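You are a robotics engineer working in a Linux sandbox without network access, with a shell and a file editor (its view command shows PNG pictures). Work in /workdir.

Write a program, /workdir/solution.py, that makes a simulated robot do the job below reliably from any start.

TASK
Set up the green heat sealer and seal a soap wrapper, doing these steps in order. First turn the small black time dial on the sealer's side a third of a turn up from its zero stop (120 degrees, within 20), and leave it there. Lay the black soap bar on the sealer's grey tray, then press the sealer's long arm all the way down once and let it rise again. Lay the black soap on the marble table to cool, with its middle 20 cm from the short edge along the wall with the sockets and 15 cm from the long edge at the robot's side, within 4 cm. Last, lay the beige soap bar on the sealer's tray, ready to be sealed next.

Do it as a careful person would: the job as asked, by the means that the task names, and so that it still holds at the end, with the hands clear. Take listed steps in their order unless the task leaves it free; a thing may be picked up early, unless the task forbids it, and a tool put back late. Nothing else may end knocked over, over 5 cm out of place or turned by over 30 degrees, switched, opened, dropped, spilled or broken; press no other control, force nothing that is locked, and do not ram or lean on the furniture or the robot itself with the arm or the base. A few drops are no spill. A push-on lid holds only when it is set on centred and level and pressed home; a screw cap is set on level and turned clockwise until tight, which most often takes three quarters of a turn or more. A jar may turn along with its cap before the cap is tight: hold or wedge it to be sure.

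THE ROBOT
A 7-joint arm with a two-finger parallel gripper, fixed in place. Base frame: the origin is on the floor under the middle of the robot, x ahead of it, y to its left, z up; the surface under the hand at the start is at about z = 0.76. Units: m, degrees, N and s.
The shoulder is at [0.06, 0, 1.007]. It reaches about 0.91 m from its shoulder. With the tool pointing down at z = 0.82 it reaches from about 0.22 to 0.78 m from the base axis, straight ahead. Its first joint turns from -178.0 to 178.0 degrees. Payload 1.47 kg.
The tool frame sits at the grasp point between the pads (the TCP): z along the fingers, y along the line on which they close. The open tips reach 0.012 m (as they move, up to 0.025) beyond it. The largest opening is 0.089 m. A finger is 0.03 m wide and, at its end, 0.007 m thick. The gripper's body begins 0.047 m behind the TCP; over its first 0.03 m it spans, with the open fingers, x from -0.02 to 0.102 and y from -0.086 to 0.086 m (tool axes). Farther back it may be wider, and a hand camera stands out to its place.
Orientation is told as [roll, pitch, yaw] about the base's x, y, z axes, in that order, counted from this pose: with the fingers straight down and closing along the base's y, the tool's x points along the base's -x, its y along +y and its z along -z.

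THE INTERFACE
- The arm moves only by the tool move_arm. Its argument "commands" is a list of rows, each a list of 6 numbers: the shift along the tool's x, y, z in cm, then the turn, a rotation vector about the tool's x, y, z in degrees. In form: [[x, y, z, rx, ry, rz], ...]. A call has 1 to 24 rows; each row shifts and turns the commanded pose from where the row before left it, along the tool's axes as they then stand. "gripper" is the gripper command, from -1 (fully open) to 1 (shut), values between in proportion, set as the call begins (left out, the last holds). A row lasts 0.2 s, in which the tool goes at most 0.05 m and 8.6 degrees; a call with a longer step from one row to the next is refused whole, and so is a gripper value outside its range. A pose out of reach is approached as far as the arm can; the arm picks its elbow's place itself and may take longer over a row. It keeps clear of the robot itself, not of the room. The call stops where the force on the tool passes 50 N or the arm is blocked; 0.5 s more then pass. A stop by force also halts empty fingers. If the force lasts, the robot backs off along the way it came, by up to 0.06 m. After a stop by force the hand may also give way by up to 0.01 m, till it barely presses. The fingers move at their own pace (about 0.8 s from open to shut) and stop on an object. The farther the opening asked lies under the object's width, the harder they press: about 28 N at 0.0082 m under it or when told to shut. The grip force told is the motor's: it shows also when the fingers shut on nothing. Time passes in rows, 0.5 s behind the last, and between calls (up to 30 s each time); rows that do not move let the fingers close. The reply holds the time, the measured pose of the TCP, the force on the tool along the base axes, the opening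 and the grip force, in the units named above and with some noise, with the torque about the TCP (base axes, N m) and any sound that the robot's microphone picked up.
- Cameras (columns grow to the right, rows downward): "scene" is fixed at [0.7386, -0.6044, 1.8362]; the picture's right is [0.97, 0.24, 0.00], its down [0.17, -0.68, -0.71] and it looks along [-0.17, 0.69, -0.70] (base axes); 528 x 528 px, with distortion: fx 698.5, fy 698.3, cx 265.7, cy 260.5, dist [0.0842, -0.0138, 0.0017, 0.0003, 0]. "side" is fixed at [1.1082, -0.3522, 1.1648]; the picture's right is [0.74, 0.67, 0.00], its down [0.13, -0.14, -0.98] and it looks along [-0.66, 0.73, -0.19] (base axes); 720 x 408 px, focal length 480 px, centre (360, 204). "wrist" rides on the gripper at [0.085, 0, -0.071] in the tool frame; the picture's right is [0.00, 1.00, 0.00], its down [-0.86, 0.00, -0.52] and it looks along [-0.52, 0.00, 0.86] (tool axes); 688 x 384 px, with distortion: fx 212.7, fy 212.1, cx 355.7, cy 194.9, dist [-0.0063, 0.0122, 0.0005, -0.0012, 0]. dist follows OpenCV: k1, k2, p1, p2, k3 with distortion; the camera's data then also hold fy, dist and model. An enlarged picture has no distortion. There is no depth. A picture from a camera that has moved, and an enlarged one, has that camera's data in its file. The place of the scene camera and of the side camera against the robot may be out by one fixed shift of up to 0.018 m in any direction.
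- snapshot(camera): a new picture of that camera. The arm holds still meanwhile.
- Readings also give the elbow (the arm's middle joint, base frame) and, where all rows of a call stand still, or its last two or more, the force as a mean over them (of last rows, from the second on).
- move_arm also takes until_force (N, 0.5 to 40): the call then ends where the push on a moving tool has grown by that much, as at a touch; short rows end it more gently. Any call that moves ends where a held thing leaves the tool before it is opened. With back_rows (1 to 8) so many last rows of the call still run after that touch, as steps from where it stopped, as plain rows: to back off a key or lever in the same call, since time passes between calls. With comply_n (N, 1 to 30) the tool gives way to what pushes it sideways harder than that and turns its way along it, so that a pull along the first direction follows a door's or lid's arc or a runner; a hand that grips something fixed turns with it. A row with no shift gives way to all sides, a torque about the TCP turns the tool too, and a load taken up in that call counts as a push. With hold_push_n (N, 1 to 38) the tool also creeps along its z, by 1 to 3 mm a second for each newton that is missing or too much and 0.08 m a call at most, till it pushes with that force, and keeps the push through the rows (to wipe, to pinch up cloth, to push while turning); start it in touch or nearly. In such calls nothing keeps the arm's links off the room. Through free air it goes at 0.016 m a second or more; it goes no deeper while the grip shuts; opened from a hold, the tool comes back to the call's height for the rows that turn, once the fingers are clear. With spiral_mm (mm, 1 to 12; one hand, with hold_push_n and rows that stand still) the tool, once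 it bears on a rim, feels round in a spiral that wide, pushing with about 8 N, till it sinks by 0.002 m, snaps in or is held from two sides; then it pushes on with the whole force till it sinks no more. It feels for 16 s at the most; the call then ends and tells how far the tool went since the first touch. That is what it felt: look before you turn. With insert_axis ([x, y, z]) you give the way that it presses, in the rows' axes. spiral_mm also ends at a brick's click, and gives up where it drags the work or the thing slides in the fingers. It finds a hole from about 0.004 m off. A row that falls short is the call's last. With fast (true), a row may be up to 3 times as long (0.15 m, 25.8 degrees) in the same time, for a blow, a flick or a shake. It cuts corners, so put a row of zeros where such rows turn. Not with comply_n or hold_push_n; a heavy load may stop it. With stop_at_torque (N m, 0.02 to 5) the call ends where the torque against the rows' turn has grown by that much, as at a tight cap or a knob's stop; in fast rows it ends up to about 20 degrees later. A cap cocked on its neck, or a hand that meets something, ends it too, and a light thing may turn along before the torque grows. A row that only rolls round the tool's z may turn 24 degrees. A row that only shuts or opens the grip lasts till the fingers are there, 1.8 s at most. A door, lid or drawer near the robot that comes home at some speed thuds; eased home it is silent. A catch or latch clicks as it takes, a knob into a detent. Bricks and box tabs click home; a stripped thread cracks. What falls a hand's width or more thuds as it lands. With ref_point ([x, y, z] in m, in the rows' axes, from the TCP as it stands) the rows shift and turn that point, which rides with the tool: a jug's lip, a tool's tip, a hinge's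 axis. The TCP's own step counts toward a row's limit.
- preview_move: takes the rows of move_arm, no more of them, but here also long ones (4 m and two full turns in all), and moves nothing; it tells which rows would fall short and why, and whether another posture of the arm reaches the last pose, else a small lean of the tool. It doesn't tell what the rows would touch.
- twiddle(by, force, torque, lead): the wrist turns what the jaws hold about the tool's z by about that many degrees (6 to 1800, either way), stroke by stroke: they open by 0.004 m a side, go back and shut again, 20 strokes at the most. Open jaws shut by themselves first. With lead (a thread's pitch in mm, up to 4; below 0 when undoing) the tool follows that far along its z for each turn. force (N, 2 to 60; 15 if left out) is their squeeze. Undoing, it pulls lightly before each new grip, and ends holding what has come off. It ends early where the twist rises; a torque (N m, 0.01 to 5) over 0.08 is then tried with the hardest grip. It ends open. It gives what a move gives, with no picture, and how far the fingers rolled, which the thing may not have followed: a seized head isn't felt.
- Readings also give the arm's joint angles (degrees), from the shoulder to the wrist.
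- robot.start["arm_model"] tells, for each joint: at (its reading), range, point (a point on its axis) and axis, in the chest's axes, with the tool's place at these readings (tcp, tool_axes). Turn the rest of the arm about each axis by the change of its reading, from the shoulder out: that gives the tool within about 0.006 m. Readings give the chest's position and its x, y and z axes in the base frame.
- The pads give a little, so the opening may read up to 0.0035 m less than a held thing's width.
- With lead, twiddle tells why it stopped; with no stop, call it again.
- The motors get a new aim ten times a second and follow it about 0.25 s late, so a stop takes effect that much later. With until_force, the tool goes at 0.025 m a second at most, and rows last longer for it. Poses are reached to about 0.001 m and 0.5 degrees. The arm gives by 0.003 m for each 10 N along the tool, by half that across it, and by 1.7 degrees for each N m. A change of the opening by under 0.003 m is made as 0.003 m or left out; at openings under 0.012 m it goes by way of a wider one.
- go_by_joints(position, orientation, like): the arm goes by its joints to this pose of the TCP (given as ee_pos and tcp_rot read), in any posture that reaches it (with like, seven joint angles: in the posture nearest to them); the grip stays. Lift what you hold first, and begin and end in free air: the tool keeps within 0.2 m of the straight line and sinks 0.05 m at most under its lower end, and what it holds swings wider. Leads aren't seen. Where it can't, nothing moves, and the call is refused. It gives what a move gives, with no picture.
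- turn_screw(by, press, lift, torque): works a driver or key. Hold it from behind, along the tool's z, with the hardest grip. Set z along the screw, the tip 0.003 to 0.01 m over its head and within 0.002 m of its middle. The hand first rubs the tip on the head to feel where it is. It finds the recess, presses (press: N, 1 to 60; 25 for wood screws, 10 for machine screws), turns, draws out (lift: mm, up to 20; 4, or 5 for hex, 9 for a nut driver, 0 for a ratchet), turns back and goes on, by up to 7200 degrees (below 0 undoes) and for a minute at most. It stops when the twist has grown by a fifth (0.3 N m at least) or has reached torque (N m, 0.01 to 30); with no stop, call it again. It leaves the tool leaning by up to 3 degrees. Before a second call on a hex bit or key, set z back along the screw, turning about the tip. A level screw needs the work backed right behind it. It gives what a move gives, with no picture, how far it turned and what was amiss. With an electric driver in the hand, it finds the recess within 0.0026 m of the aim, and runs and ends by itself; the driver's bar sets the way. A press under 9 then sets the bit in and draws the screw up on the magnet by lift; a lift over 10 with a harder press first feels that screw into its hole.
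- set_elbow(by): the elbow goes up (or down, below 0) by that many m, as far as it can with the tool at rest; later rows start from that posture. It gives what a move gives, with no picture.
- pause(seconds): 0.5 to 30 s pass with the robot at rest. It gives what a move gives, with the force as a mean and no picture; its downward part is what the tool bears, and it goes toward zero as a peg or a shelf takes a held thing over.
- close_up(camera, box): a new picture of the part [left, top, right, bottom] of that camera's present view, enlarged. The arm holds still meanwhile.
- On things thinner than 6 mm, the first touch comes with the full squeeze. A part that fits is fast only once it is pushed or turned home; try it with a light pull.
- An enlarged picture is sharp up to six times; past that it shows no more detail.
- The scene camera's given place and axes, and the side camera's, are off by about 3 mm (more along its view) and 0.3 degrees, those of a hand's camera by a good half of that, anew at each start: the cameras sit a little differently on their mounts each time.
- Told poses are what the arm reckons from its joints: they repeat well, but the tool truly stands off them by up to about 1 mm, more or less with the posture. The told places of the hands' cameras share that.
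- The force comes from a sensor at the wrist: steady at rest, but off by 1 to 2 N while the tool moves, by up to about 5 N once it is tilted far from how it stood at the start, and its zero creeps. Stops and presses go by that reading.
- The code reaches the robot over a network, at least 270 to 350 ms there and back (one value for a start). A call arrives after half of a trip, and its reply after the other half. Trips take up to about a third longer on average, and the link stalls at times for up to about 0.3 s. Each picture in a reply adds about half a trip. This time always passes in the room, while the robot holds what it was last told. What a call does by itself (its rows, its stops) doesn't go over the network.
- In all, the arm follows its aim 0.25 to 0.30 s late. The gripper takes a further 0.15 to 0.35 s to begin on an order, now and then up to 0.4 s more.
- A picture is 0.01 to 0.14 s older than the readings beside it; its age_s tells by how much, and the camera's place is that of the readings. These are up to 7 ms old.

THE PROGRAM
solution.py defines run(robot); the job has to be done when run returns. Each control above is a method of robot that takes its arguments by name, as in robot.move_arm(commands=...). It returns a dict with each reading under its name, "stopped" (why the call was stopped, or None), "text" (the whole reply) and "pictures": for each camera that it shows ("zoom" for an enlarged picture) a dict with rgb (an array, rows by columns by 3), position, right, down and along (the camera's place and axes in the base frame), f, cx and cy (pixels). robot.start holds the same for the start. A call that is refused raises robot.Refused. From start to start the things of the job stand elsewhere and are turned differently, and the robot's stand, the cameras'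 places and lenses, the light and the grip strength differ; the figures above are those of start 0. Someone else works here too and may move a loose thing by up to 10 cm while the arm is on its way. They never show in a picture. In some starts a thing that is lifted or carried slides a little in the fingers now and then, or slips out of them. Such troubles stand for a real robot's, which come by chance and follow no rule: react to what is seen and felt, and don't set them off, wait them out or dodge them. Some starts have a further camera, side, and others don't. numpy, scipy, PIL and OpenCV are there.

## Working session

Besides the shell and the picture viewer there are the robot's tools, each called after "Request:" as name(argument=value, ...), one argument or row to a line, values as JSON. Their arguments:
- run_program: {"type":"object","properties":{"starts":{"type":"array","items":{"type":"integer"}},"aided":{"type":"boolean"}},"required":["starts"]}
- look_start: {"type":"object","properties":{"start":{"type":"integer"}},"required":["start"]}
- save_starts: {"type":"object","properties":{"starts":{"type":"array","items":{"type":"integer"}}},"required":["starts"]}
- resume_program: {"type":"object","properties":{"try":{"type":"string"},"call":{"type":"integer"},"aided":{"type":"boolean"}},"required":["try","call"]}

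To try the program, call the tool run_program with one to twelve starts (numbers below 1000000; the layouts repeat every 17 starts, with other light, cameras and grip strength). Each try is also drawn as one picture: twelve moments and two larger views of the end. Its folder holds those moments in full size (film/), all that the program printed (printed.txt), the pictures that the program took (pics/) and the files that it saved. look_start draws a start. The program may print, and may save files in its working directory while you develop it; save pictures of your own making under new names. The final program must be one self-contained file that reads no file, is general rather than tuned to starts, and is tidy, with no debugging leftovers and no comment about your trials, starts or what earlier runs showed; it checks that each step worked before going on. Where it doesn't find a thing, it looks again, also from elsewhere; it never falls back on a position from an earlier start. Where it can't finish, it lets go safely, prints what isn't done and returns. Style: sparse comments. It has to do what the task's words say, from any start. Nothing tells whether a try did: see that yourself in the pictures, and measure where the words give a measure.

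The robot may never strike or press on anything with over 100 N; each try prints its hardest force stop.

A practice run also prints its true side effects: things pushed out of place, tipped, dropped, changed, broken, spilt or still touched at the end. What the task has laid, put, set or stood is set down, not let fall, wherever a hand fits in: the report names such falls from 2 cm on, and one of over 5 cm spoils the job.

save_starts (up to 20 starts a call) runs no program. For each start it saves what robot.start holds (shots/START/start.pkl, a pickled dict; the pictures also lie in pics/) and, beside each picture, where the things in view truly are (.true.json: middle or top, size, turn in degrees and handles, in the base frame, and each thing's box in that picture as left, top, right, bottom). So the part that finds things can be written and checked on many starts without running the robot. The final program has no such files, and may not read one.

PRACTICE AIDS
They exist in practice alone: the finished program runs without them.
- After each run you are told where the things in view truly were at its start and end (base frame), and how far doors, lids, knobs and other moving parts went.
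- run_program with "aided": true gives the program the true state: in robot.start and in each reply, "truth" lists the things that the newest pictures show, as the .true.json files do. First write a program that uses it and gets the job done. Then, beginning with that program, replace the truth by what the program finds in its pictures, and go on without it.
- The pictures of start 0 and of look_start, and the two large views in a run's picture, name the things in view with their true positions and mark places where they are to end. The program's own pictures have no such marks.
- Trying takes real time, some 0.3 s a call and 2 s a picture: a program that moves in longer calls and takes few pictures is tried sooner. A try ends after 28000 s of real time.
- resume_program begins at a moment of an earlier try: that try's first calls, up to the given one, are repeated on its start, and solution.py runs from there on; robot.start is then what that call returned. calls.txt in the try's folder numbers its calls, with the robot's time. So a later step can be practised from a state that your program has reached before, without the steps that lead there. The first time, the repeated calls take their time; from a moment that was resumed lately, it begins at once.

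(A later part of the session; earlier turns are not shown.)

```bash
cd /workdir && cat src/a_geometry.py src/b_vision.py
```

```text
"""Set the heat sealer's dial, seal the black soap, lay it out to cool and load the beige one."""
from dataclasses import dataclass, replace
from functools import lru_cache
from itertools import product

import cv2
import numpy as np
from scipy.optimize import minimize
from scipy.spatial.transform import Rotation

TABLE_Z = 0.76
DIAL_TURN = 120.0
COOL_FROM_WALL_EDGE, COOL_FROM_NEAR_EDGE, COOL_TOLERANCE = 0.20, 0.15, 0.04

WALL_GAP, PLUG_DEPTH, CLUTTER_HEIGHT = 0.022, 0.038, 0.035

SOAP = np.array([0.080, 0.055, 0.024])
BAND = 0.040
COLOURS = ("black", "beige")

# The sealer's own frame: origin in the middle of the dial's label, x from the hinge
# to the handle, y into the housing, z up.
DIAL_HEIGHT, LABEL_HALF, KNOB_RADIUS, KNOB_LENGTH = 0.030, 0.020, 0.011, 0.015
ROUNDING = 0.0035
HINGE = np.array([-0.035, 0.040, 0.055])
POINTER_AT_ZERO = -120.0
LEVER_RAISED, HANDLE_REACH, HANDLE_TOP = 22.0, 0.245, 0.031
TRAY_LO, TRAY_HI = np.array([0.060, -0.154, -0.030]), np.array([0.210, 0.028, 0.028])

UPPER_ARM, FOREARM, FOREARM_CRANK, WRIST_OFFSET, HAND_LENGTH = 0.298, 0.351, 12.75, 0.076, 0.247
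MAX_OPENING, FINGER_HALF = 0.089, 0.015
TILTS, SKEWS = (-50, -40, -25, -12, 0, 10, 18, 26, 35, 45), (-28, -20, -12, 12, 20, 28)
HOVER, CARRY_HEIGHT, EASY_BEND = 0.10, 0.035, 22.0
AMPLE, TIGHT_PLACING, TIGHT_GRASPING = 0.022, 0.008, 0.003
OPEN_TABLE = np.array([0.27, -0.28, 0.0])  # from the table's corner

X, Y, Z = np.eye(3)
FLIP, TOOL_AT_ZERO = np.diag([1.0, -1.0, -1.0]), np.diag([-1.0, 1.0, -1.0])
SIGNS = np.array(list(product((-1.0, 1.0), repeat=3)))


class Unfinished(Exception):
    pass


# ---------------------------------------------------------------- geometry

def turn(axis, degrees):
    return Rotation.from_rotvec(np.asarray(axis) * np.radians(degrees)).as_matrix()


def wrap(degrees, period=360.0):
    return (degrees + period / 2) % period - period / 2


def unit(v):
    return v / np.linalg.norm(v)


def bearing(v):
    return float(np.degrees(np.arctan2(v[1], v[0])))


@dataclass
class Pose:
    p: np.ndarray
    R: np.ndarray

    def __call__(self, points):
        return np.asarray(points, float) @ self.R.T + self.p

    def __matmul__(self, other):
        return replace(other, p=self(other.p), R=self.R @ other.R)

    def inverse(self):
        return Pose(-self.R.T @ self.p, self.R.T)

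    def shifted(self, by):
        return replace(self, p=self.p + by)

    def angle_to(self, other):
        return np.degrees(Rotation.from_matrix(self.R.T @ other.R).magnitude())


@dataclass
class Box(Pose):
    half: np.ndarray

    def corners(self):
        return self(SIGNS * self.half)

    def distance(self, points):
        d = np.abs((points - self.p) @ self.R) - self.half
        return np.linalg.norm(np.maximum(d, 0), axis=-1) + np.minimum(d.max(-1), 0)

    def grown(self, by):
        return replace(self, half=self.half + by)

    def samples(self, spacing=0.014):
        grid = [np.linspace(-h, h, int(np.ceil(2 * h / spacing)) + 1) for h in self.half]
        points = np.array(list(product(*grid)))
        return self(points[np.isclose(np.abs(points), self.half).sum(1) >= 2])


def level(p, yaw=0.0):
    return Pose(np.array(p, float), turn(Z, yaw))


def box(lo, hi):
    lo, hi = np.array(lo, float), np.array(hi, float)
    return Box((lo + hi) / 2, np.eye(3), np.abs(hi - lo) / 2)


def hand(p, heading, tilt=0.0, lean=0.0):
    """Tool pose with the camera side toward `heading` and the fingers tilted that way."""
    R = Rotation.from_euler("ZYX", [heading, -tilt, lean], degrees=True).as_matrix()
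    return Pose(np.array(p, float), R @ FLIP)


def fingertip(opening):
    """How far the tips reach beyond the TCP: the fingers swing on links."""
    return np.sqrt(0.055 ** 2 - (opening / 2 - 0.009) ** 2) - 0.030


def finger_boxes(opening):
    tip, gap = fingertip(opening), opening / 2
    parts = [box([-0.022, -0.052, -0.077], [0.022, 0.052, -0.045])]
    for s in (-1, 1):
        parts += [box([-FINGER_HALF, s * gap, tip - 0.04], [FINGER_HALF, s * (gap + 0.007), tip]),
                  box([-0.008, s * gap, tip - 0.04], [0.008, s * (gap + 0.013), tip - 0.014]),
                  box([-0.013, s * gap, tip - 0.055], [0.013, s * (gap + 0.024), tip - 0.038]),
                  box([-0.010, s * 0.01, -0.085], [0.010, s * (gap + 0.045), tip - 0.053])]
    return parts


HAND_BACK = [box([-0.038, -0.050, -0.150], [0.038, 0.050, -0.077]),
             box([-0.045, -0.045, -0.290], [0.045, 0.045, -0.150]),
             box([-0.066, -0.020, -0.125], [-0.035, 0.020, -0.075]),
             box([0.072, -0.014, -0.096], [0.104, 0.014, -0.060]),
             box([0.038, -0.005, -0.125], [0.075, 0.005, -0.085])]


def lever_frame(angle):
    return Pose(HINGE, turn(-Y, angle))


@lru_cache(maxsize=None)
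def sealer_boxes(angle=LEVER_RAISED):
    lever = lever_frame(angle)
    return {"housing": box([-0.055, 0, -0.025], [0.265, 0.080, 0.025]),
            "label": box([-LABEL_HALF, -0.001, -LABEL_HALF], [LABEL_HALF, 0, LABEL_HALF]),
            "sticker": box([0.205, -0.001, -0.012], [0.259, 0, 0.012]),
            "knob": box([-KNOB_RADIUS, -KNOB_LENGTH, -KNOB_RADIUS], [KNOB_RADIUS, 0, KNOB_RADIUS]),
            "strip": box([0.025, 0.030, 0.025], [0.245, 0.050, 0.032]),
            "tray": box([*TRAY_LO[:2], 0.025], TRAY_HI),
            "cheeks": box([-0.056, 0.007, 0.021], [-0.013, 0.073, 0.073]),
            "pressure bar": lever @ box([0.06, -0.008, -0.023], [0.28, 0.008, -0.012]),
            "lever": lever @ box([-0.018, -0.021, -0.012], [0.302, 0.021, 0.009]),
            "handle": lever @ box([0.225, -0.026, 0.014], [0.295, 0.026, HANDLE_TOP])}


# ------------------------------------------------------------------ vision

class Picture:
    """A wrist picture in log colours (brightness, red over green, green over blue)."""

    def __init__(self, data, tool, opening):
        self.eye = np.array(data["position"], float)
        self.axes = np.array([data["right"], data["down"], data["along"]], float)
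        self.focal = np.array([data["f"], data.get("fy", data["f"])], float)
        self.centre = np.array([data["cx"], data["cy"]], float)
        self.dist = np.zeros(5) if data.get("dist") is None else np.array(data["dist"], float)
        log = np.log(cv2.GaussianBlur(np.asarray(data["rgb"], np.float32), (0, 0), 0.7) + 4)
        self.colours = np.dstack([log.mean(2), log[..., 0] - log[..., 1], log[..., 1] - log[..., 2]])
        self.size = np.array(log.shape[1::-1])
        self.open_view = np.full(log.shape[:2], 255, np.uint8)
        for part in finger_boxes(opening):
            fill(self.open_view, self.project((tool @ part.grown(0.003)).corners()), 0)

    def project(self, points):
        c = (np.asarray(points) - self.eye) @ self.axes.T
        x, y = np.moveaxis(c[..., :2] / np.maximum(c[..., 2:], 1e-3), -1, 0)
        k1, k2, p1, p2, k3 = self.dist
        r2 = np.minimum(x * x + y * y, 4.0)
        gain = 1 + r2 * (k1 + r2 * (k2 + r2 * k3))
        skew = np.clip([x * y, x * x, y * y], -4, 4)
        x = x * gain + 2 * p1 * skew[0] + p2 * (r2 + 2 * skew[1])
        y = y * gain + 2 * p2 * skew[0] + p1 * (r2 + 2 * skew[2])
        return np.clip(np.stack([x, y], -1) * self.focal + self.centre, -2e4, 2e4)


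class Sheet:
    """A picture resampled on the x-y plane of a frame."""

    def __init__(self, picture, frame, size, step):
        self.eye, self.frame, self.step = picture.eye, frame, step
        self.middle = np.round(np.array(size) / step / 2)
        u, v = np.meshgrid(*[np.arange(-m, m + 1) * step for m in self.middle])
        self.points = frame(np.dstack([u, v, 0 * u]))
        pixels = picture.project(self.points).astype(np.float32)
        self.colours = cv2.remap(picture.colours, pixels, None, cv2.INTER_LINEAR,
                                 borderMode=cv2.BORDER_REPLICATE)
        self.seen = cv2.remap(picture.open_view, pixels, None, cv2.INTER_NEAREST) > 0

    @classmethod
    def facing(cls, picture, point, size, step):
        normal = unit(point - picture.eye)
        u = unit(np.cross(picture.axes[1] + 0.3 * picture.axes[0], normal))
        frame = Pose(point, np.column_stack([u, np.cross(normal, u), normal]))
        return cls(picture, frame, (size, size), step)

    def pixels(self, points):
        eye = (self.eye - self.frame.p) @ self.frame.R
        rays = (points - self.eye) @ self.frame.R
        scale = np.abs(eye[2]) / np.maximum(-np.sign(eye[2]) * rays[:, 2:], 1e-3)
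        return np.clip((eye[:2] + rays[:, :2] * scale) / self.step + self.middle, -2e4, 2e4)

    def paint(self, shapes):
        """Class map of convex shapes, given as (class, points) from back to front."""
        classes = np.zeros(self.seen.shape, np.uint8)
        for value, points in shapes:
            fill(classes, self.pixels(points), value)
        return classes


def fill(image, pixels, value):
    hull = cv2.convexHull(np.round(pixels * 16).astype(np.int32))
    cv2.fillConvexPoly(image, hull, value, cv2.LINE_8, 4)


def ramp(values, zero, one):
    return np.clip((values - zero) / (one - zero), 0, 1)


def maximise(score, start, steps):
    start, steps = np.array(start, float), np.array(steps, float)
    for scale in (1.0, 0.3):
        simplex = np.vstack([np.zeros(len(start)), scale * np.eye(len(start))])
        best = minimize(lambda d: -score(start + d * steps), simplex[0], method="Nelder-Mead",
                        options={"initial_simplex": simplex, "xatol": 0.02, "fatol": 1e-4})
        start = start + best.x * steps
    return start, -best.fun


def overlap(mask, evidence, seen):
    """Soft intersection over union of a painted mask and a map of evidence from 0 to 1."""
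    mask = mask & seen
    common = evidence[mask].sum()
    return common / (np.count_nonzero(mask) + evidence[seen].sum() - common + 1e-6)


def marble_colour(picture, point):
    sheet = Sheet(picture, level(point), (0.25, 0.45), 0.005)
    return np.median(sheet.colours[sheet.seen], axis=0)


def greenness(sheet, marble):
    light, red, yellow = np.moveaxis(sheet.colours - marble, -1, 0)
    return ramp(red, -0.10, -0.22) * ramp(light, -2.0, -1.6) * ramp(yellow, -0.22, -0.16)


def sealer_match(sheet, evidence, sealer, angle=LEVER_RAISED):
    shapes = [(1, sealer(part.grown(-ROUNDING).corners())) if name in ("housing", "cheeks", "lever")
              else (0, sealer(part.corners())) for name, part in sealer_boxes(angle).items()]
    return overlap(sheet.paint(shapes) > 0, evidence, sheet.seen)


def find_sealer(picture, marble, guess=None):
    """Fit the sealer's outline to the green in a picture; returns its frame and the match."""
    middle = np.array([0.09, 0.04, 0.05])
    if guess is None:
        wide = Sheet(picture, level([0.6, 0, TABLE_Z + DIAL_HEIGHT + middle[2]]), (1.2, 1.8), 0.005)
        green = ((greenness(wide, marble) > 0.5) & wide.seen).astype(np.uint8)
        count, blobs, stats, _ = cv2.connectedComponentsWithStats(green)
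        if count < 2:
            return None, 0.0
        spot = wide.points[blobs == 1 + np.argmax(stats[1:, cv2.CC_STAT_AREA])].mean(0)
        yaws = range(-180, 180, 30)
    else:
        spot, yaws = guess(middle), [bearing(guess.R[:, 0])]
    sheet = Sheet.facing(picture, spot, 0.6, 0.004 if guess is None else 0.002)
    evidence = greenness(sheet, marble)

    def frame(v):
        return level([v[0], v[1], spot[2]], v[2]) @ level(-middle)

    def score(v):
        return sealer_match(sheet, evidence, frame(v))

    starts = sorted(([*spot[:2], yaw] for yaw in yaws), key=score)[-4:]
    v, match = max((maximise(score, s, [0.02, 0.02, 10]) for s in starts), key=lambda r: r[1])
    return frame(v), match


def lever_angle(picture, marble, sealer):
    sheet = Sheet.facing(picture, sealer([0.1, 0.04, 0.07]), 0.6, 0.002)
    evidence = greenness(sheet, marble)
    return max(range(0, 28), key=lambda angle: sealer_match(sheet, evidence, sealer, angle))


def knob_outline():
    rings = ((KNOB_RADIUS, 0.0005), (KNOB_RADIUS, KNOB_LENGTH - 0.0035), (KNOB_RADIUS - 0.0015, KNOB_LENGTH))
    return np.array([turn(Y, a) @ [0, -depth, radius] for radius, depth in rings for a in range(0, 360, 10)])


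def find_dial(picture, marble, sealer):
    """Refine the sealer's place on the dial's white label and black knob."""
    label = np.array([[x, -0.0005, z] for x in (-LABEL_HALF, LABEL_HALF) for z in (-LABEL_HALF, LABEL_HALF)])
    knob = knob_outline()
    housing = sealer_boxes()["housing"].corners()
    match = 0.0
    for size, step, stride in ((0.10, 0.0008, 0.005), (0.06, 0.00025, 0.001)):
        sheet = Sheet.facing(picture, sealer.p, size, step)
        green = greenness(sheet, marble)
        light = sheet.colours[..., 0] - np.median(sheet.colours[..., 0][green >= green.max() / 2])
        white, black = ramp(light, 0.0, 0.4) * (1 - green), ramp(light, -0.2, -0.55) * (1 - green)
        evidence = np.stack([np.full_like(green, 0.45), green, white, black]) * sheet.seen
        rows, columns = np.indices(green.shape)

        def frame(v, base=sealer):
            return base.shifted(sheet.frame.R @ v)

        def score(v):
            at = frame(v)
            classes = sheet.paint([(1, at(housing)), (2, at(label)), (3, at(knob))])
            return evidence[classes, rows, columns].sum() / (sheet.seen.sum() + 1)

        v, _ = maximise(score, [0, 0, 0], [stride, stride, 2 * stride])
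        sealer = frame(v)
        classes = sheet.paint([(2, sealer(label)), (3, sealer(knob))])
        match = min(e[(classes == k) & sheet.seen].sum() / np.count_nonzero(classes == k)
                    for k, e in ((2, white), (3, black)))
    return sealer, match


def read_pointer(picture, sealer):
    """The white mark's angle, clockwise from straight up, or None."""
    face = sealer @ Pose(np.array([0, -KNOB_LENGTH, 0]), np.column_stack([X, Z, -Y]))
    sheet = Sheet(picture, face, (0.03, 0.03), 0.0002)
    u, v = np.moveaxis(face.inverse()(sheet.points)[..., :2], -1, 0)
    disc = np.hypot(u, v) < 0.8 * KNOB_RADIUS
    light = sheet.colours[..., 0]
    mark = disc & (light > np.median(light[disc]) + 0.6)
    count, blobs, stats, _ = cv2.connectedComponentsWithStats(mark.astype(np.uint8))
    if count < 2:
        return None
    mark = blobs == 1 + np.argmax(stats[1:, cv2.CC_STAT_AREA])
    if not 8e-6 < mark.sum() * sheet.step ** 2 < 4e-5:
        return None
    spots = np.array([v[mark], u[mark]])
    axis = np.linalg.eigh(np.cov(spots))[1][:, 1]
    return bearing(axis * np.sign(axis @ spots.mean(1)))


def find_corner(picture, sealer):
    """Frame at the table's corner, x along the wall and y toward it, from the two edges; or None."""
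    def near_edge(yaw):
        sheet = Sheet(picture, level(sealer([-0.35, -0.25, -DIAL_HEIGHT]), yaw), (0.5, 0.8), 0.002)
        light, seen = sheet.colours[..., 0], sheet.seen
        rise = ramp(light[:, 4:] - light[:, :-4], 0.2, 0.8) * (seen[:, 4:] & seen[:, :-4])
        lengths = cv2.GaussianBlur(rise.sum(0)[None] * sheet.step, (7, 1), 0)[0]
        offset = (np.argmax(lengths) + 2 - sheet.middle[0]) * sheet.step
        return lengths @ lengths, lengths.max(), sheet.frame @ level([offset, 0, 0])

    yaw = bearing(sealer.R[:, 0])
    for spread in (np.arange(-15, 16, 1.5), np.arange(-1, 1.1, 0.25)):
        yaw = max(yaw + spread, key=lambda a: near_edge(a)[0])
    _, length, edge = near_edge(yaw)

    # The marble is brighter and warmer than the gap behind it.
    sheet = Sheet(picture, edge @ level([0.15, 0.37, 0]), (0.26, 0.36), 0.002)
    warmth = sheet.colours @ [1, 0, 2]
    drops = np.median((warmth[:-5] - warmth[5:]) * (sheet.seen[:-5] & sheet.seen[5:]), axis=1)
    if length < 0.22 or drops.max() < 0.15:
        return None
    return sheet.frame @ level([-0.15, (np.argmax(drops) + 2.5 - sheet.middle[1]) * sheet.step, 0])


def soapness(sheet, marble, colour):
    """Evidence from 0 to 1 for the soap's bare ends, against their surroundings."""
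    light, red, yellow = np.moveaxis(sheet.colours - marble, -1, 0)
    if colour == "black":
        ground = np.clip(np.median(light[sheet.seen]), -1.2, 0) if sheet.seen.any() else 0.0
        kernel = np.ones((2 * round(0.03 / sheet.step) + 1,) * 2, np.uint8)
        dip = cv2.morphologyEx(np.minimum(light, ground + 0.1), cv2.MORPH_BLACKHAT, kernel) / (1 + 0.3 * ground)
        return ramp(dip, 0.35, 0.85) * ramp(np.abs(red), 0.2, 0.12) * sheet.seen
    tint = yellow - np.maximum(red, 0)
    plain = sheet.seen & (np.abs(tint) < 0.05) & (np.abs(red) < 0.11)
    reach = 0.05 / sheet.step
    size = (2 * round(reach) + 1,) * 2
    around = cv2.blur(tint * plain, size) / (cv2.blur(plain.astype(np.float32), size) + 0.05)
    return ramp(tint - around, 0.025, 0.075) * ramp(np.abs(red), 0.11, 0.07) * ramp(light, -1.2, -0.9) * sheet.seen


def soap_spots(sheet, evidence, count):
    """The likeliest (place, yaw) of two bare ends with a paper band between them."""
    best, best_yaw = np.full(evidence.shape, -1.0, np.float32), np.zeros(evidence.shape)
    middle = round(0.03 / sheet.step)
    for yaw in range(0, 180, 15):
        R = turn(Z, yaw)[:2, :2] / sheet.step
        kernel = np.zeros((2 * middle + 1,) * 2, np.float32)
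        fill(kernel, SIGNS[::2, :2] * [0.007, 0.022] @ R.T + middle, 1)
        ends = cv2.filter2D(evidence.astype(np.float32), -1, kernel / kernel.sum())

        def at(x, y):
            return np.roll(ends, -np.round(R @ [x, y]).astype(int)[::-1], (0, 1))

        beside = sum(at(x, y) for x in (-0.03, 0.03) for y in (-0.056, 0.056)) / 4
        score = np.minimum(at(0.03, 0), at(-0.03, 0)) - ends - 0.5 * beside
        best_yaw[score > best] = yaw
        best = np.maximum(best, score)
    spots = []
    while len(spots) < count and best.max() > 0.15:
        row, column = np.unravel_index(np.argmax(best), best.shape)
        spots.append((sheet.points[row, column], best_yaw[row, column] + bearing(sheet.frame.R[:, 0])))
        cv2.circle(best, (int(column), int(row)), round(0.04 / sheet.step), -1, -1)
    return spots


def rounded(lo, hi, radius=0.003):
    part = box(lo, hi)
    return np.vstack([part(SIGNS * (part.half - radius * (1 - axis))) for axis in (X, Y, Z)])


PAPER, ENDS = 1, (2, 3)
SOAP_SLABS = [(ENDS[0], rounded(-SOAP / 2, [-BAND / 2, *SOAP[1:] / 2])),
              (ENDS[1], rounded([BAND / 2, *-SOAP[1:] / 2], SOAP / 2)),
              (PAPER, box([-BAND / 2, *-SOAP[1:] / 2], [BAND / 2, *SOAP[1:] / 2]).corners())]


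def widened(mask, cells):
    return cv2.dilate(mask.astype(np.uint8), np.ones((2 * cells + 1,) * 2, np.uint8)) > 0


def soap_match(sheet, evidence, classes, colour):
    """How well a painted bar explains the picture, from 0 to 1."""
    light = sheet.colours[..., 0]
    bare, paper = (classes > PAPER) & sheet.seen, (classes == PAPER) & sheet.seen
    ends = [evidence[classes == end] for end in ENDS]
    if not (paper.any() and bare.any()) or any(end.sum() < 0.24 * end.size for end in ends):
        return 0.0
    shown = np.count_nonzero(bare | paper) / np.count_nonzero(classes)
    match = overlap(bare, evidence, sheet.seen & widened(classes, 6)) * ramp(shown, 0.6, 0.9)
    contrast = np.median(light[paper]) - np.median(light[bare])
    if colour != "black":
        return match * ramp(contrast, -0.3, -0.1)

    # Bare marble between two dark things looks like the band, but has no print on it.
    ink = cv2.morphologyEx(light, cv2.MORPH_BLACKHAT, np.ones((11, 11), np.uint8))[~widened(~paper, 6)]
    printed = ramp(np.percentile(ink, 85), 0.012, 0.028) if ink.size else 0.0
    return match * ramp(contrast, 0.3, 0.6) * (0.7 + 0.3 * printed)


def fit_soap(picture, marble, colour, spot, yaw, floor, covers=()):
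    """Fit the bar lying flat, standing on an edge or resting askew; returns its box and the match."""
    sheet = Sheet.facing(picture, np.array([*spot[:2], floor + SOAP[2] / 2]), 0.17, 0.001)
    uncovered = sheet.paint([(1, cover.corners()) for cover in covers]) == 0
    evidence = soapness(sheet, marble, colour) * uncovered
    near = np.linalg.norm(sheet.points - sheet.frame.p, axis=-1) < 0.075

    def painted(pose):
        slabs = [(kind, pose(points)) for kind, points in SOAP_SLABS]
        return sheet.paint(sorted(slabs, key=lambda slab: -np.linalg.norm(slab[1].mean(0) - sheet.eye))) * uncovered

    def fitted(pose_of, start, steps):
        v, _ = maximise(lambda v: overlap(painted(pose_of(v)) > PAPER, evidence, sheet.seen & near), start, steps)
        return pose_of(v), soap_match(sheet, evidence, painted(pose_of(v)), colour)

    def resting(height, tipped):
        return fitted(lambda v: Pose(np.array([v[0], v[1], floor + height / 2]), turn(Z, v[2]) @ tipped),
                      [*spot[:2], yaw], [0.006, 0.006, 8])

    flat, match = resting(SOAP[2], np.eye(3))
    pose = flat
    if match < 0.72:
        def askew(v):
            R = flat.R @ Rotation.from_rotvec(v[3:], degrees=True).as_matrix()
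            p = flat.p + sheet.frame.R @ v[:3]
            lowest = np.abs(R[2]) @ SOAP / 2
            return Pose(np.array([*p[:2], np.clip(p[2], floor + lowest, floor + lowest + 0.035)]), R)

        others = [resting(SOAP[1], turn(X, 90)), fitted(askew, np.zeros(6), [0.004, 0.004, -0.015, 20, 20, 5])]
        pose, match = max([(flat, match)] + [(p, m - 0.08) for p, m in others], key=lambda r: r[1])
    return Box(pose.p, pose.R, SOAP / 2), match


def find_soap(picture, marble, colour, sealer, known=None):
    """The best match for a bar on the table or on the tray, as (box, match)."""
    table, tray = sealer.p[2] - DIAL_HEIGHT, sealer((TRAY_LO + TRAY_HI) / 2)
    tray[2] = sealer.p[2] + TRAY_HI[2]
    found = (None, 0.0)
    for middle, size in (([0.52, 0.05, table], (0.8, 1.0)), (tray, (0.26, 0.26))):
        sheet = Sheet(picture, level(middle + SOAP[2] * Z), size, 0.002)
        for spot, yaw in soap_spots(sheet, soapness(sheet, marble, colour), 2):
            local = sealer.inverse()(spot)[:2]
            if np.all((local > TRAY_LO[:2]) & (local < TRAY_HI[:2])) == (middle is tray):
                found = max(found, fit_soap(picture, marble, colour, spot, yaw, middle[2]), key=lambda r: r[1])

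    # A bar with one end hidden by the tray can be told only where it is expected.
    plate = sealer @ sealer_boxes()["tray"].grown(0.003)
    if found[1] < 0.72 and known and known.p[2] < tray[2] and plate.distance(known.corners()).min() < 0.04:
        partial = fit_soap(picture, marble, colour, known.p, bearing(known.R[:, 0]), table, [plate])
        if np.linalg.norm(partial[0].p - known.p) < 0.012:
            found = max(found, partial, key=lambda r: r[1])
    return found


class Relief:
    """Whatever a mask on a sheet shows, taken to stand out of that plane by a given height."""

    def __init__(self, sheet, mask, height):
        self.sheet, self.height = sheet, height
        mask = cv2.morphologyEx((mask & sheet.seen).astype(np.uint8), cv2.MORPH_OPEN, np.ones((2, 2), np.uint8))
        mask = cv2.morphologyEx(mask, cv2.MORPH_CLOSE, np.ones((9, 9), np.uint8))
        self.gaps = np.minimum(cv2.distanceTransform(1 - mask, cv2.DIST_L2, 3) * sheet.step, 1.0)

    def distance(self, points):
        local = self.sheet.frame.inverse()(points)
        cells = np.round(local[:, :2] / self.sheet.step + self.sheet.middle).astype(int)
        inside = np.clip(cells, 0, 2 * self.sheet.middle.astype(int))
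        gaps = self.gaps[inside[:, 1], inside[:, 0]] + np.linalg.norm(cells - inside, axis=1) * self.sheet.step
        return np.hypot(gaps, np.maximum(local[:, 2] - self.height, 0))


def find_clutter(picture, marble, corner, known):
    """Things on the table other than the known boxes."""
    sheet = Sheet(picture, corner @ level([0.36, -0.41, 0]), (0.70, 0.80), 0.003)
    light, red, yellow = np.moveaxis(cv2.blur(sheet.colours - marble, (2, 2)), -1, 0)
    texture = cv2.morphologyEx(light, cv2.MORPH_GRADIENT, np.ones((3, 3), np.uint8))
    odd = (np.hypot(red, yellow) > 0.1) | (texture > 0.3)
    explained = sheet.paint([(1, part.grown(0.008).corners()) for part in known]) > 0
    return Relief(sheet, odd & ~explained, CLUTTER_HEIGHT)


def find_plugs(picture, corner):
    """Dark plugs and cords on the wall."""
    wall = corner @ Pose(np.array([0.35, WALL_GAP, 0.17]), np.column_stack([X, Z, -Y]))
    sheet = Sheet(picture, wall, (0.70, 0.28), 0.003)
    dip = cv2.morphologyEx(sheet.colours[..., 0], cv2.MORPH_BLACKHAT, np.ones((35, 35), np.uint8))
    return Relief(sheet, dip > 0.6, PLUG_DEPTH)
```

```bash
cd /workdir && cat src/c_arm.py src/d_plan.py
```

```text
# --------------------------------------------------------------------- arm

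def grip_command(opening):
    return float(np.clip(1 - 2 * opening / MAX_OPENING, -1, 1))


class Arm:
    """Moves the tool through lists of poses and keeps the latest readings."""

    def __init__(self, robot):
        self.robot = robot
        self.shoulder = np.add(robot.start["chest position"], robot.start["arm_model"]["point"][1])
        self.note(robot.start)

    def note(self, reply):
        R = Rotation.from_euler("xyz", reply["tcp_rot"], degrees=True).as_matrix()
        self.pose = Pose(np.array(reply["ee_pos"], float), R @ TOOL_AT_ZERO)
        self.opening, self.joints = reply["grip_width"], reply["joint angles"]
        self.force = np.array(reply.get("mean force", reply["ft_force"]), float)
        return not reply["stopped"]

    def azimuth(self, p):
        return bearing(p - self.shoulder)

    def twist(self, pose):
        """The hand's heading counted from the arm's direction: roughly the last joint's angle."""
        return wrap(bearing(pose.R[:, 1]) + 90 - self.azimuth(pose.p))

    def span_and_bend(self, pose):
        """With the elbow up: the wrist's distance from the shoulder and the fingers' angle under the forearm."""
        fingers = pose.R[:, 2]
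        wrist = pose.p - HAND_LENGTH * fingers - self.shoulder
        outward = unit(wrist * [1, 1, 0])
        wrist -= WRIST_OFFSET * unit(outward - (outward @ fingers) * fingers)
        span = np.linalg.norm(wrist)
        cosine = np.clip((span ** 2 + FOREARM ** 2 - UPPER_ARM ** 2) / (2 * span * FOREARM), -1, 1)
        forearm = bearing([wrist @ outward, wrist[2]]) - np.degrees(np.arccos(cosine)) - FOREARM_CRANK
        return span, forearm - bearing([fingers @ outward, fingers[2]])

    def bend(self, pose):
        return self.span_and_bend(pose)[1]

    def reaches(self, pose):
        """Within reach and clear of the straight wrist, where the joints wind themselves up."""
        span, bend = self.span_and_bend(pose)
        return 0.17 < span < 0.63 and bend > 8 and abs(self.twist(pose)) < 160

    def wound_up(self):
        return abs(self.joints[2]) > 55 or abs(self.joints[4]) > 100

    def swung(self, pose, p):
        """The pose taken to another place with its twist kept."""
        return Pose(p, turn(Z, self.azimuth(p) - self.azimuth(pose.p)) @ pose.R)

    def between(self, a, b, step=0.035, degrees=7.0):
        """Poses from a to b that turn the way round which the last joint allows."""
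        def angles(pose):
            heading, pitch, lean = Rotation.from_matrix(pose.R @ FLIP).as_euler("ZYX", degrees=True)
            azimuth = self.azimuth(pose.p)
            return np.array([azimuth + wrap(heading - azimuth), -pitch, lean])

        first, change = angles(a), angles(b) - angles(a)
        count = int(max(np.linalg.norm(b.p - a.p) / step, np.linalg.norm(change) / degrees)) + 1
        return [hand(a.p + (b.p - a.p) * k / count, *(first + change * k / count)) for k in range(1, count + 1)]

    def follow(self, poses, step=0.045, aimed=None, **options):
        """True if the tool came through without a stop and without falling short.

        `aimed` is the pose last commanded, to count from where a load holds the tool off it.
        """
        rows, places, at = [], [], aimed or self.pose
        for pose in poses:
            spin = Rotation.from_matrix(at.R.T @ pose.R).as_rotvec(degrees=True)
            count = int(max(np.linalg.norm(pose.p - at.p) / step, np.linalg.norm(spin) / 8.4)) + 1
            for k in range(count):
                R = at.R @ Rotation.from_rotvec(spin * k / count, degrees=True).as_matrix()
                rows.append((np.r_[(pose.p - at.p) @ R * 100, spin] / count).tolist())
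                places.append(at.p + (pose.p - at.p) * (k + 1) / count)
            at = pose
        for k in range(0, len(rows), 24):
            free = self.note(self.robot.move_arm(commands=rows[k:k + 24], **options))
            if not free or np.linalg.norm(self.pose.p - places[k:k + 24][-1]) > 0.008:
                return False
        return self.pose.angle_to(at) < 4

    def move(self, pose, step=0.035, **options):
        return self.follow(self.between(self.pose, pose, step), **options)

    def go_by_joints(self, pose):
        orientation = Rotation.from_matrix(pose.R @ TOOL_AT_ZERO).as_euler("xyz", degrees=True)
        elbow_up = [self.azimuth(pose.p), -20, 0, 110, 0, 75, -self.twist(pose)]
        try:
            return self.note(self.robot.go_by_joints(position=pose.p.tolist(), orientation=orientation.tolist(),
                                                     like=elbow_up))
        except self.robot.Refused:
            return self.move(pose)

    def grip(self, opening):
        for _ in range(3):
            if self.note(self.robot.move_arm(commands=[[0] * 6], gripper=grip_command(opening))):
                break

    def steady_force(self, seconds=0.5):
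        self.note(self.robot.pause(seconds=seconds))
        return self.force

    def picture(self):
        return Picture(self.robot.snapshot(camera="wrist")["pictures"]["wrist"], self.pose, self.opening)

    def close_up(self, picture, point, radius):
        half = radius * picture.focal / np.linalg.norm(point - picture.eye)
        middle = np.clip(picture.project(point), half, picture.size - half)
        frame = [int(v) for v in (*(middle - half), *(middle + half))]
        return Picture(self.robot.close_up(camera="wrist", box=frame)["pictures"]["zoom"], self.pose, self.opening)


# ---------------------------------------------------------------- planning

@dataclass
class Grasp(Pose):
    width: float
    opening: float
    skew: float

    def held(self, soap):
        """The bar in the tool's frame, once the shutting fingers have swung it square."""
        return self.inverse() @ level(self.p, self.skew) @ level(-self.p) @ soap


@lru_cache(maxsize=None)
def hand_points(millimetres):
    return np.vstack([part.samples() for part in finger_boxes(millimetres / 1000)]
                     + [part.grown(0.004).samples(0.02) for part in HAND_BACK])


def hand_shape(opening):
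    return hand_points(round(opening * 1000))


def release_opening(width):
    return min(width + 0.014, MAX_OPENING)


def cheapest(options, further_cost):
    """Branch and bound over (cost, option) pairs; returns the best total and its option."""
    best, choice = np.inf, None
    for cost, option in sorted(options, key=lambda pair: pair[0]):
        if cost >= best:
            break
        total = cost + further_cost(option, best - cost)
        if total < best:
            best, choice = total, option
    return best, choice


class Workplace:
    """What has been seen of the table, and ways for the hand to move there without a bump."""

    def __init__(self, arm, picture, marble, sealer, corner):
        self.arm, self.marble, self.sealer, self.corner = arm, marble, sealer, corner
        self.soaps, self.failed_grasps = {}, []
        self.spot_soaps(picture, COLOURS)
        self.plugs = find_plugs(picture, corner)
        self.clutter = find_clutter(picture, marble, corner, self.boxes())

    def spot_sealer(self, picture):
        """The sealer as this picture shows it, or None; it replaces the known one if that has been moved."""
        for guess in (self.sealer, None):
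            sealer, match = find_sealer(picture, self.marble, guess)
            if match > 0.65:
                if np.linalg.norm(sealer.p - self.sealer.p) > 0.012 or sealer.angle_to(self.sealer) > 2.5:
                    self.sealer = sealer
                return sealer
        return None

    def spot_soaps(self, picture, colours):
        seen = {}
        for colour in colours:
            known = self.soaps.get(colour)
            soap, match = find_soap(picture, self.marble, colour, self.sealer, known)
            jumped = soap and known and np.linalg.norm(soap.p - known.p) > 0.12
            if match > (0.7 if jumped else 0.6):
                seen[colour] = self.soaps[colour] = soap
        return seen

    def boxes(self, without=None):
        soaps = [soap for colour, soap in self.soaps.items() if colour != without]
        return [self.sealer @ part for part in sealer_boxes().values()] + soaps

    def above_support(self, points):
        tray = self.sealer @ box(TRAY_LO, TRAY_HI)
        return min(points[:, 2].min() - self.corner.p[2], tray.distance(points).min())

    def wall_room(self, points):
        return WALL_GAP - self.corner.inverse()(points)[:, 1].max()

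    def clearance(self, points, without):
        """Room to the sides, for a hand that works close over the table or the tray."""
        parts = dict(sealer_boxes(), tray=box(TRAY_LO, TRAY_HI - 0.018 * Z))
        local = self.sealer.inverse()(points)
        return min(self.wall_room(points),
                   self.plugs.distance(points).min(),
                   self.clutter.distance(points).min() + TIGHT_PLACING,
                   *(part.distance(local).min() for part in parts.values()),
                   *(soap.distance(points).min() for colour, soap in self.soaps.items() if colour != without))

    def crowding(self, pose, shape, without, least):
        """Cost of coming down to the pose and rising from it; infinite if that can't be done."""
        if not (self.arm.reaches(pose) and self.arm.reaches(pose.shifted(HOVER * Z))):
            return np.inf
        points, room = pose(shape), AMPLE
        for height in np.linspace(0, HOVER, 4):
            room = min(room, self.clearance(points + height * Z, without))
            if room < least:
                return np.inf
        return 1 - room / AMPLE + max(EASY_BEND - self.arm.bend(pose), 0) / 40

    def grasps(self, soap, skews):
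        """(cost, grasp) pairs; a skewed one serves where the hand can't stand square to the bar."""
        heights = soap.corners()[:, 2]
        tips = max(heights.min() + 0.004, heights.max() - 0.033)
        for axis, sign, tilt, shift, skew in product((1, 0), (1, -1), TILTS, (0, -0.012, 0.012), skews):
            closing, width = sign * soap.R[:, axis], SOAP[axis]
            if abs(closing[2]) > 0.4:
                continue
            forward = unit(np.cross(Z, closing))
            R = np.column_stack([forward, closing, np.cross(forward, closing)]) @ turn(Y, tilt)
            p = soap.p + shift * forward - (fingertip(width) - 0.010) * R[:, 2]
            p[2] = tips - fingertip(width) * R[2, 2] + np.abs(R[2, :2]) @ [FINGER_HALF, width / 2 + 0.007]
            span = (width + 2 * FINGER_HALF * abs(np.sin(np.radians(skew)))) / np.cos(np.radians(skew))
            for opening in sorted({min(span + gap, MAX_OPENING) for gap in (0.011, 0.016, 0.022)}):
                grasp = Grasp(p, turn(Z, skew) @ R, width, opening, skew)
                cost = (((tilt - 18) / 40) ** 2 + ((span + 0.022 - opening) / 0.02) ** 2 + 25 * abs(shift)
                        + 0.3 * (axis == 0) + abs(skew) / 20 + abs(self.arm.twist(grasp)) / 1000)
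                tried = sum(grasp.angle_to(old) < 15 and np.linalg.norm(p - old.p) < 0.01
                            for old in self.failed_grasps)
                yield cost + 0.6 * tried, grasp

    def grasp_crowding(self, colour, grasp):
        soap, shape = self.soaps[colour], hand_shape(grasp.opening)
        if self.above_support(grasp(hand_shape(grasp.width))) < 0.002 or soap.distance(grasp(shape)).min() < 0.003:
            return np.inf
        if grasp.skew and self.clearance(grasp(grasp.held(soap).samples()) + 0.006 * Z, colour) < 0.001:
            return np.inf
        return self.crowding(grasp, shape, colour, TIGHT_GRASPING)

    def placing_crowding(self, colour, pose, held, width):
        if not self.arm.reaches(pose) or self.above_support(pose(hand_shape(width))) < 0.002:
            return np.inf
        shape = np.vstack([hand_shape(release_opening(width)), held.samples()])
        return self.crowding(pose, shape, colour, TIGHT_PLACING)

    def plan_placing(self, colour, grasp, held, spots):
        """The best (cost, tool pose) that lays the held bar flat on one of the (cost, place) spots."""
        flat = min((np.eye(3), FLIP), key=lambda R: (R @ held.R.T)[2, 2])
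        options = []
        for (cost, spot), yaw in product(spots, range(0, 360, 15)):
            pose = Pose(spot + SOAP[2] / 2 * Z, turn(Z, yaw) @ flat) @ held.inverse()
            options.append((cost + abs(self.arm.twist(pose) - self.arm.twist(grasp)) / 1500, pose))
        return cheapest(options, lambda pose, _: self.placing_crowding(colour, pose, held, grasp.width))

    def plan_grasp(self, colour, spots, skews):
        soap, hopeless = self.soaps[colour], set()

        def further_cost(grasp, budget):
            held = grasp.held(soap)
            grip = (*np.round(held.p, 3), *np.round(np.abs(held.R[2]), 2))
            cost = np.inf if grip in hopeless else self.grasp_crowding(colour, grasp)
            if cost < budget:
                cost += self.plan_placing(colour, grasp, held, spots)[0]
                if cost == np.inf:
                    hopeless.add(grip)
            return cost

        return cheapest(self.grasps(soap, skews), further_cost)[1]

    def route(self, goal, shape, margin, without=None):
        """Poses to the goal that rise over what is in the way and keep from sweeping along the wall."""
        start, boxes = self.arm.pose, self.boxes(without)
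        poses = self.arm.between(start, goal, 0.028)
        far = np.linalg.norm((goal.p - start.p)[:2]) > 0.12 or start.angle_to(goal) > 30
        if far and min(self.wall_room(pose(shape)) for pose in poses) < PLUG_DEPTH + margin:
            hub = np.array([*self.corner(OPEN_TABLE)[:2], min(start.p[2], goal.p[2])])
            stops = [start, self.arm.swung(start, hub), self.arm.swung(goal, hub), goal]
            poses = [pose for a, b in zip(stops, stops[1:]) for pose in self.arm.between(a, b, 0.028)]

        def room(points):
            return min(self.above_support(points), *(part.distance(points).min() for part in boxes + [self.clutter]))

        ends = [(end.p, room(end(shape))) for end in (start, goal)]
        bend = min(EASY_BEND, self.arm.bend(start), self.arm.bend(goal)) - 4
        heights = []
        for pose in poses:
            needed = min(margin, *(gap + 0.25 * np.linalg.norm(pose.p - p) for p, gap in ends)) - 0.002
            raised = (pose.shifted(h * Z) for h in np.arange(0, 0.3, 0.005))
            free = next((up for up in raised if room(up(shape)) >= needed and self.arm.bend(up) >= bend), None)
            if free is None:
                raise Unfinished("there is no free way for the hand")
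            heights.append(free.p[2] - pose.p[2])
        lifts = [max(heights[max(k - 1, 0):k + 2]) for k in range(len(poses))]
        poses = [pose.shifted(lift * Z) for pose, lift in zip(poses, lifts)]

        # Straight up and straight down at the ends, with a halt so that the arm doesn't cut the corner.
        up = [start.shifted(max(poses[0].p[2] - start.p[2], 0) * Z)] * 2 if lifts[0] else []
        return up + poses + ([poses[-1], goal] if lifts[-1] else [])

    def way_out(self, soap):
        """The shift that draws a bar out from under the lever or the tray's overhang."""
        below, points = self.sealer @ box(TRAY_LO, TRAY_HI - 0.02 * Z), soap.samples()
        if soap.p[2] > self.sealer(TRAY_HI)[2]:
            return -max(self.sealer.inverse()(points)[:, 1].max() + 0.010, 0) * self.sealer.R[:, 1]
        shifts = (-d * self.sealer.R[:, 0] for d in np.arange(0, 0.05, 0.004))
        return next((shift for shift in shifts if below.distance(points + shift).min() > 0.008), np.zeros(3))

    def tray_spots(self):
        return [(20 * abs(y + 0.06) + 10 * abs(x - 0.132), self.sealer([x, y, TRAY_HI[2]]))
                for x, y in product((0.132, 0.122), (-0.06, -0.066, -0.072))]

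    def cooling_place(self):
        return self.corner([COOL_FROM_NEAR_EDGE, -COOL_FROM_WALL_EDGE, 0])

    def cooling_spots(self):
        return [(0.0, self.cooling_place())] + [(0.45, self.cooling_place() + turn(Z, a) @ [0.012, 0, 0])
                                                for a in range(0, 360, 60)]

    def spare_spots(self):
        """Places on the open table, away from the cooling place, to put a bar down for a while."""
        spots = [self.corner(OPEN_TABLE + [x, y, 0]) for x, y in product((-0.06, 0), (0, -0.06, -0.12, -0.18))]
        return [(np.linalg.norm(spot - self.corner(OPEN_TABLE)), spot) for spot in spots
                if np.linalg.norm(spot - self.cooling_place()) > 0.14]

    def on_tray(self, soap):
        corners = self.sealer.inverse()(soap.corners())
        inside = np.all(corners[:, :2] > TRAY_LO[:2] + 0.005) and np.all(corners[:, :2] < [TRAY_HI[0] - 0.005, 0.015])
        return inside and abs(corners[:, 2].max() - TRAY_HI[2] - SOAP[2]) < 0.015

    def cooling(self, soap):
        return np.linalg.norm(soap.p - self.cooling_place() - SOAP[2] / 2 * Z) < 0.6 * COOL_TOLERANCE
```

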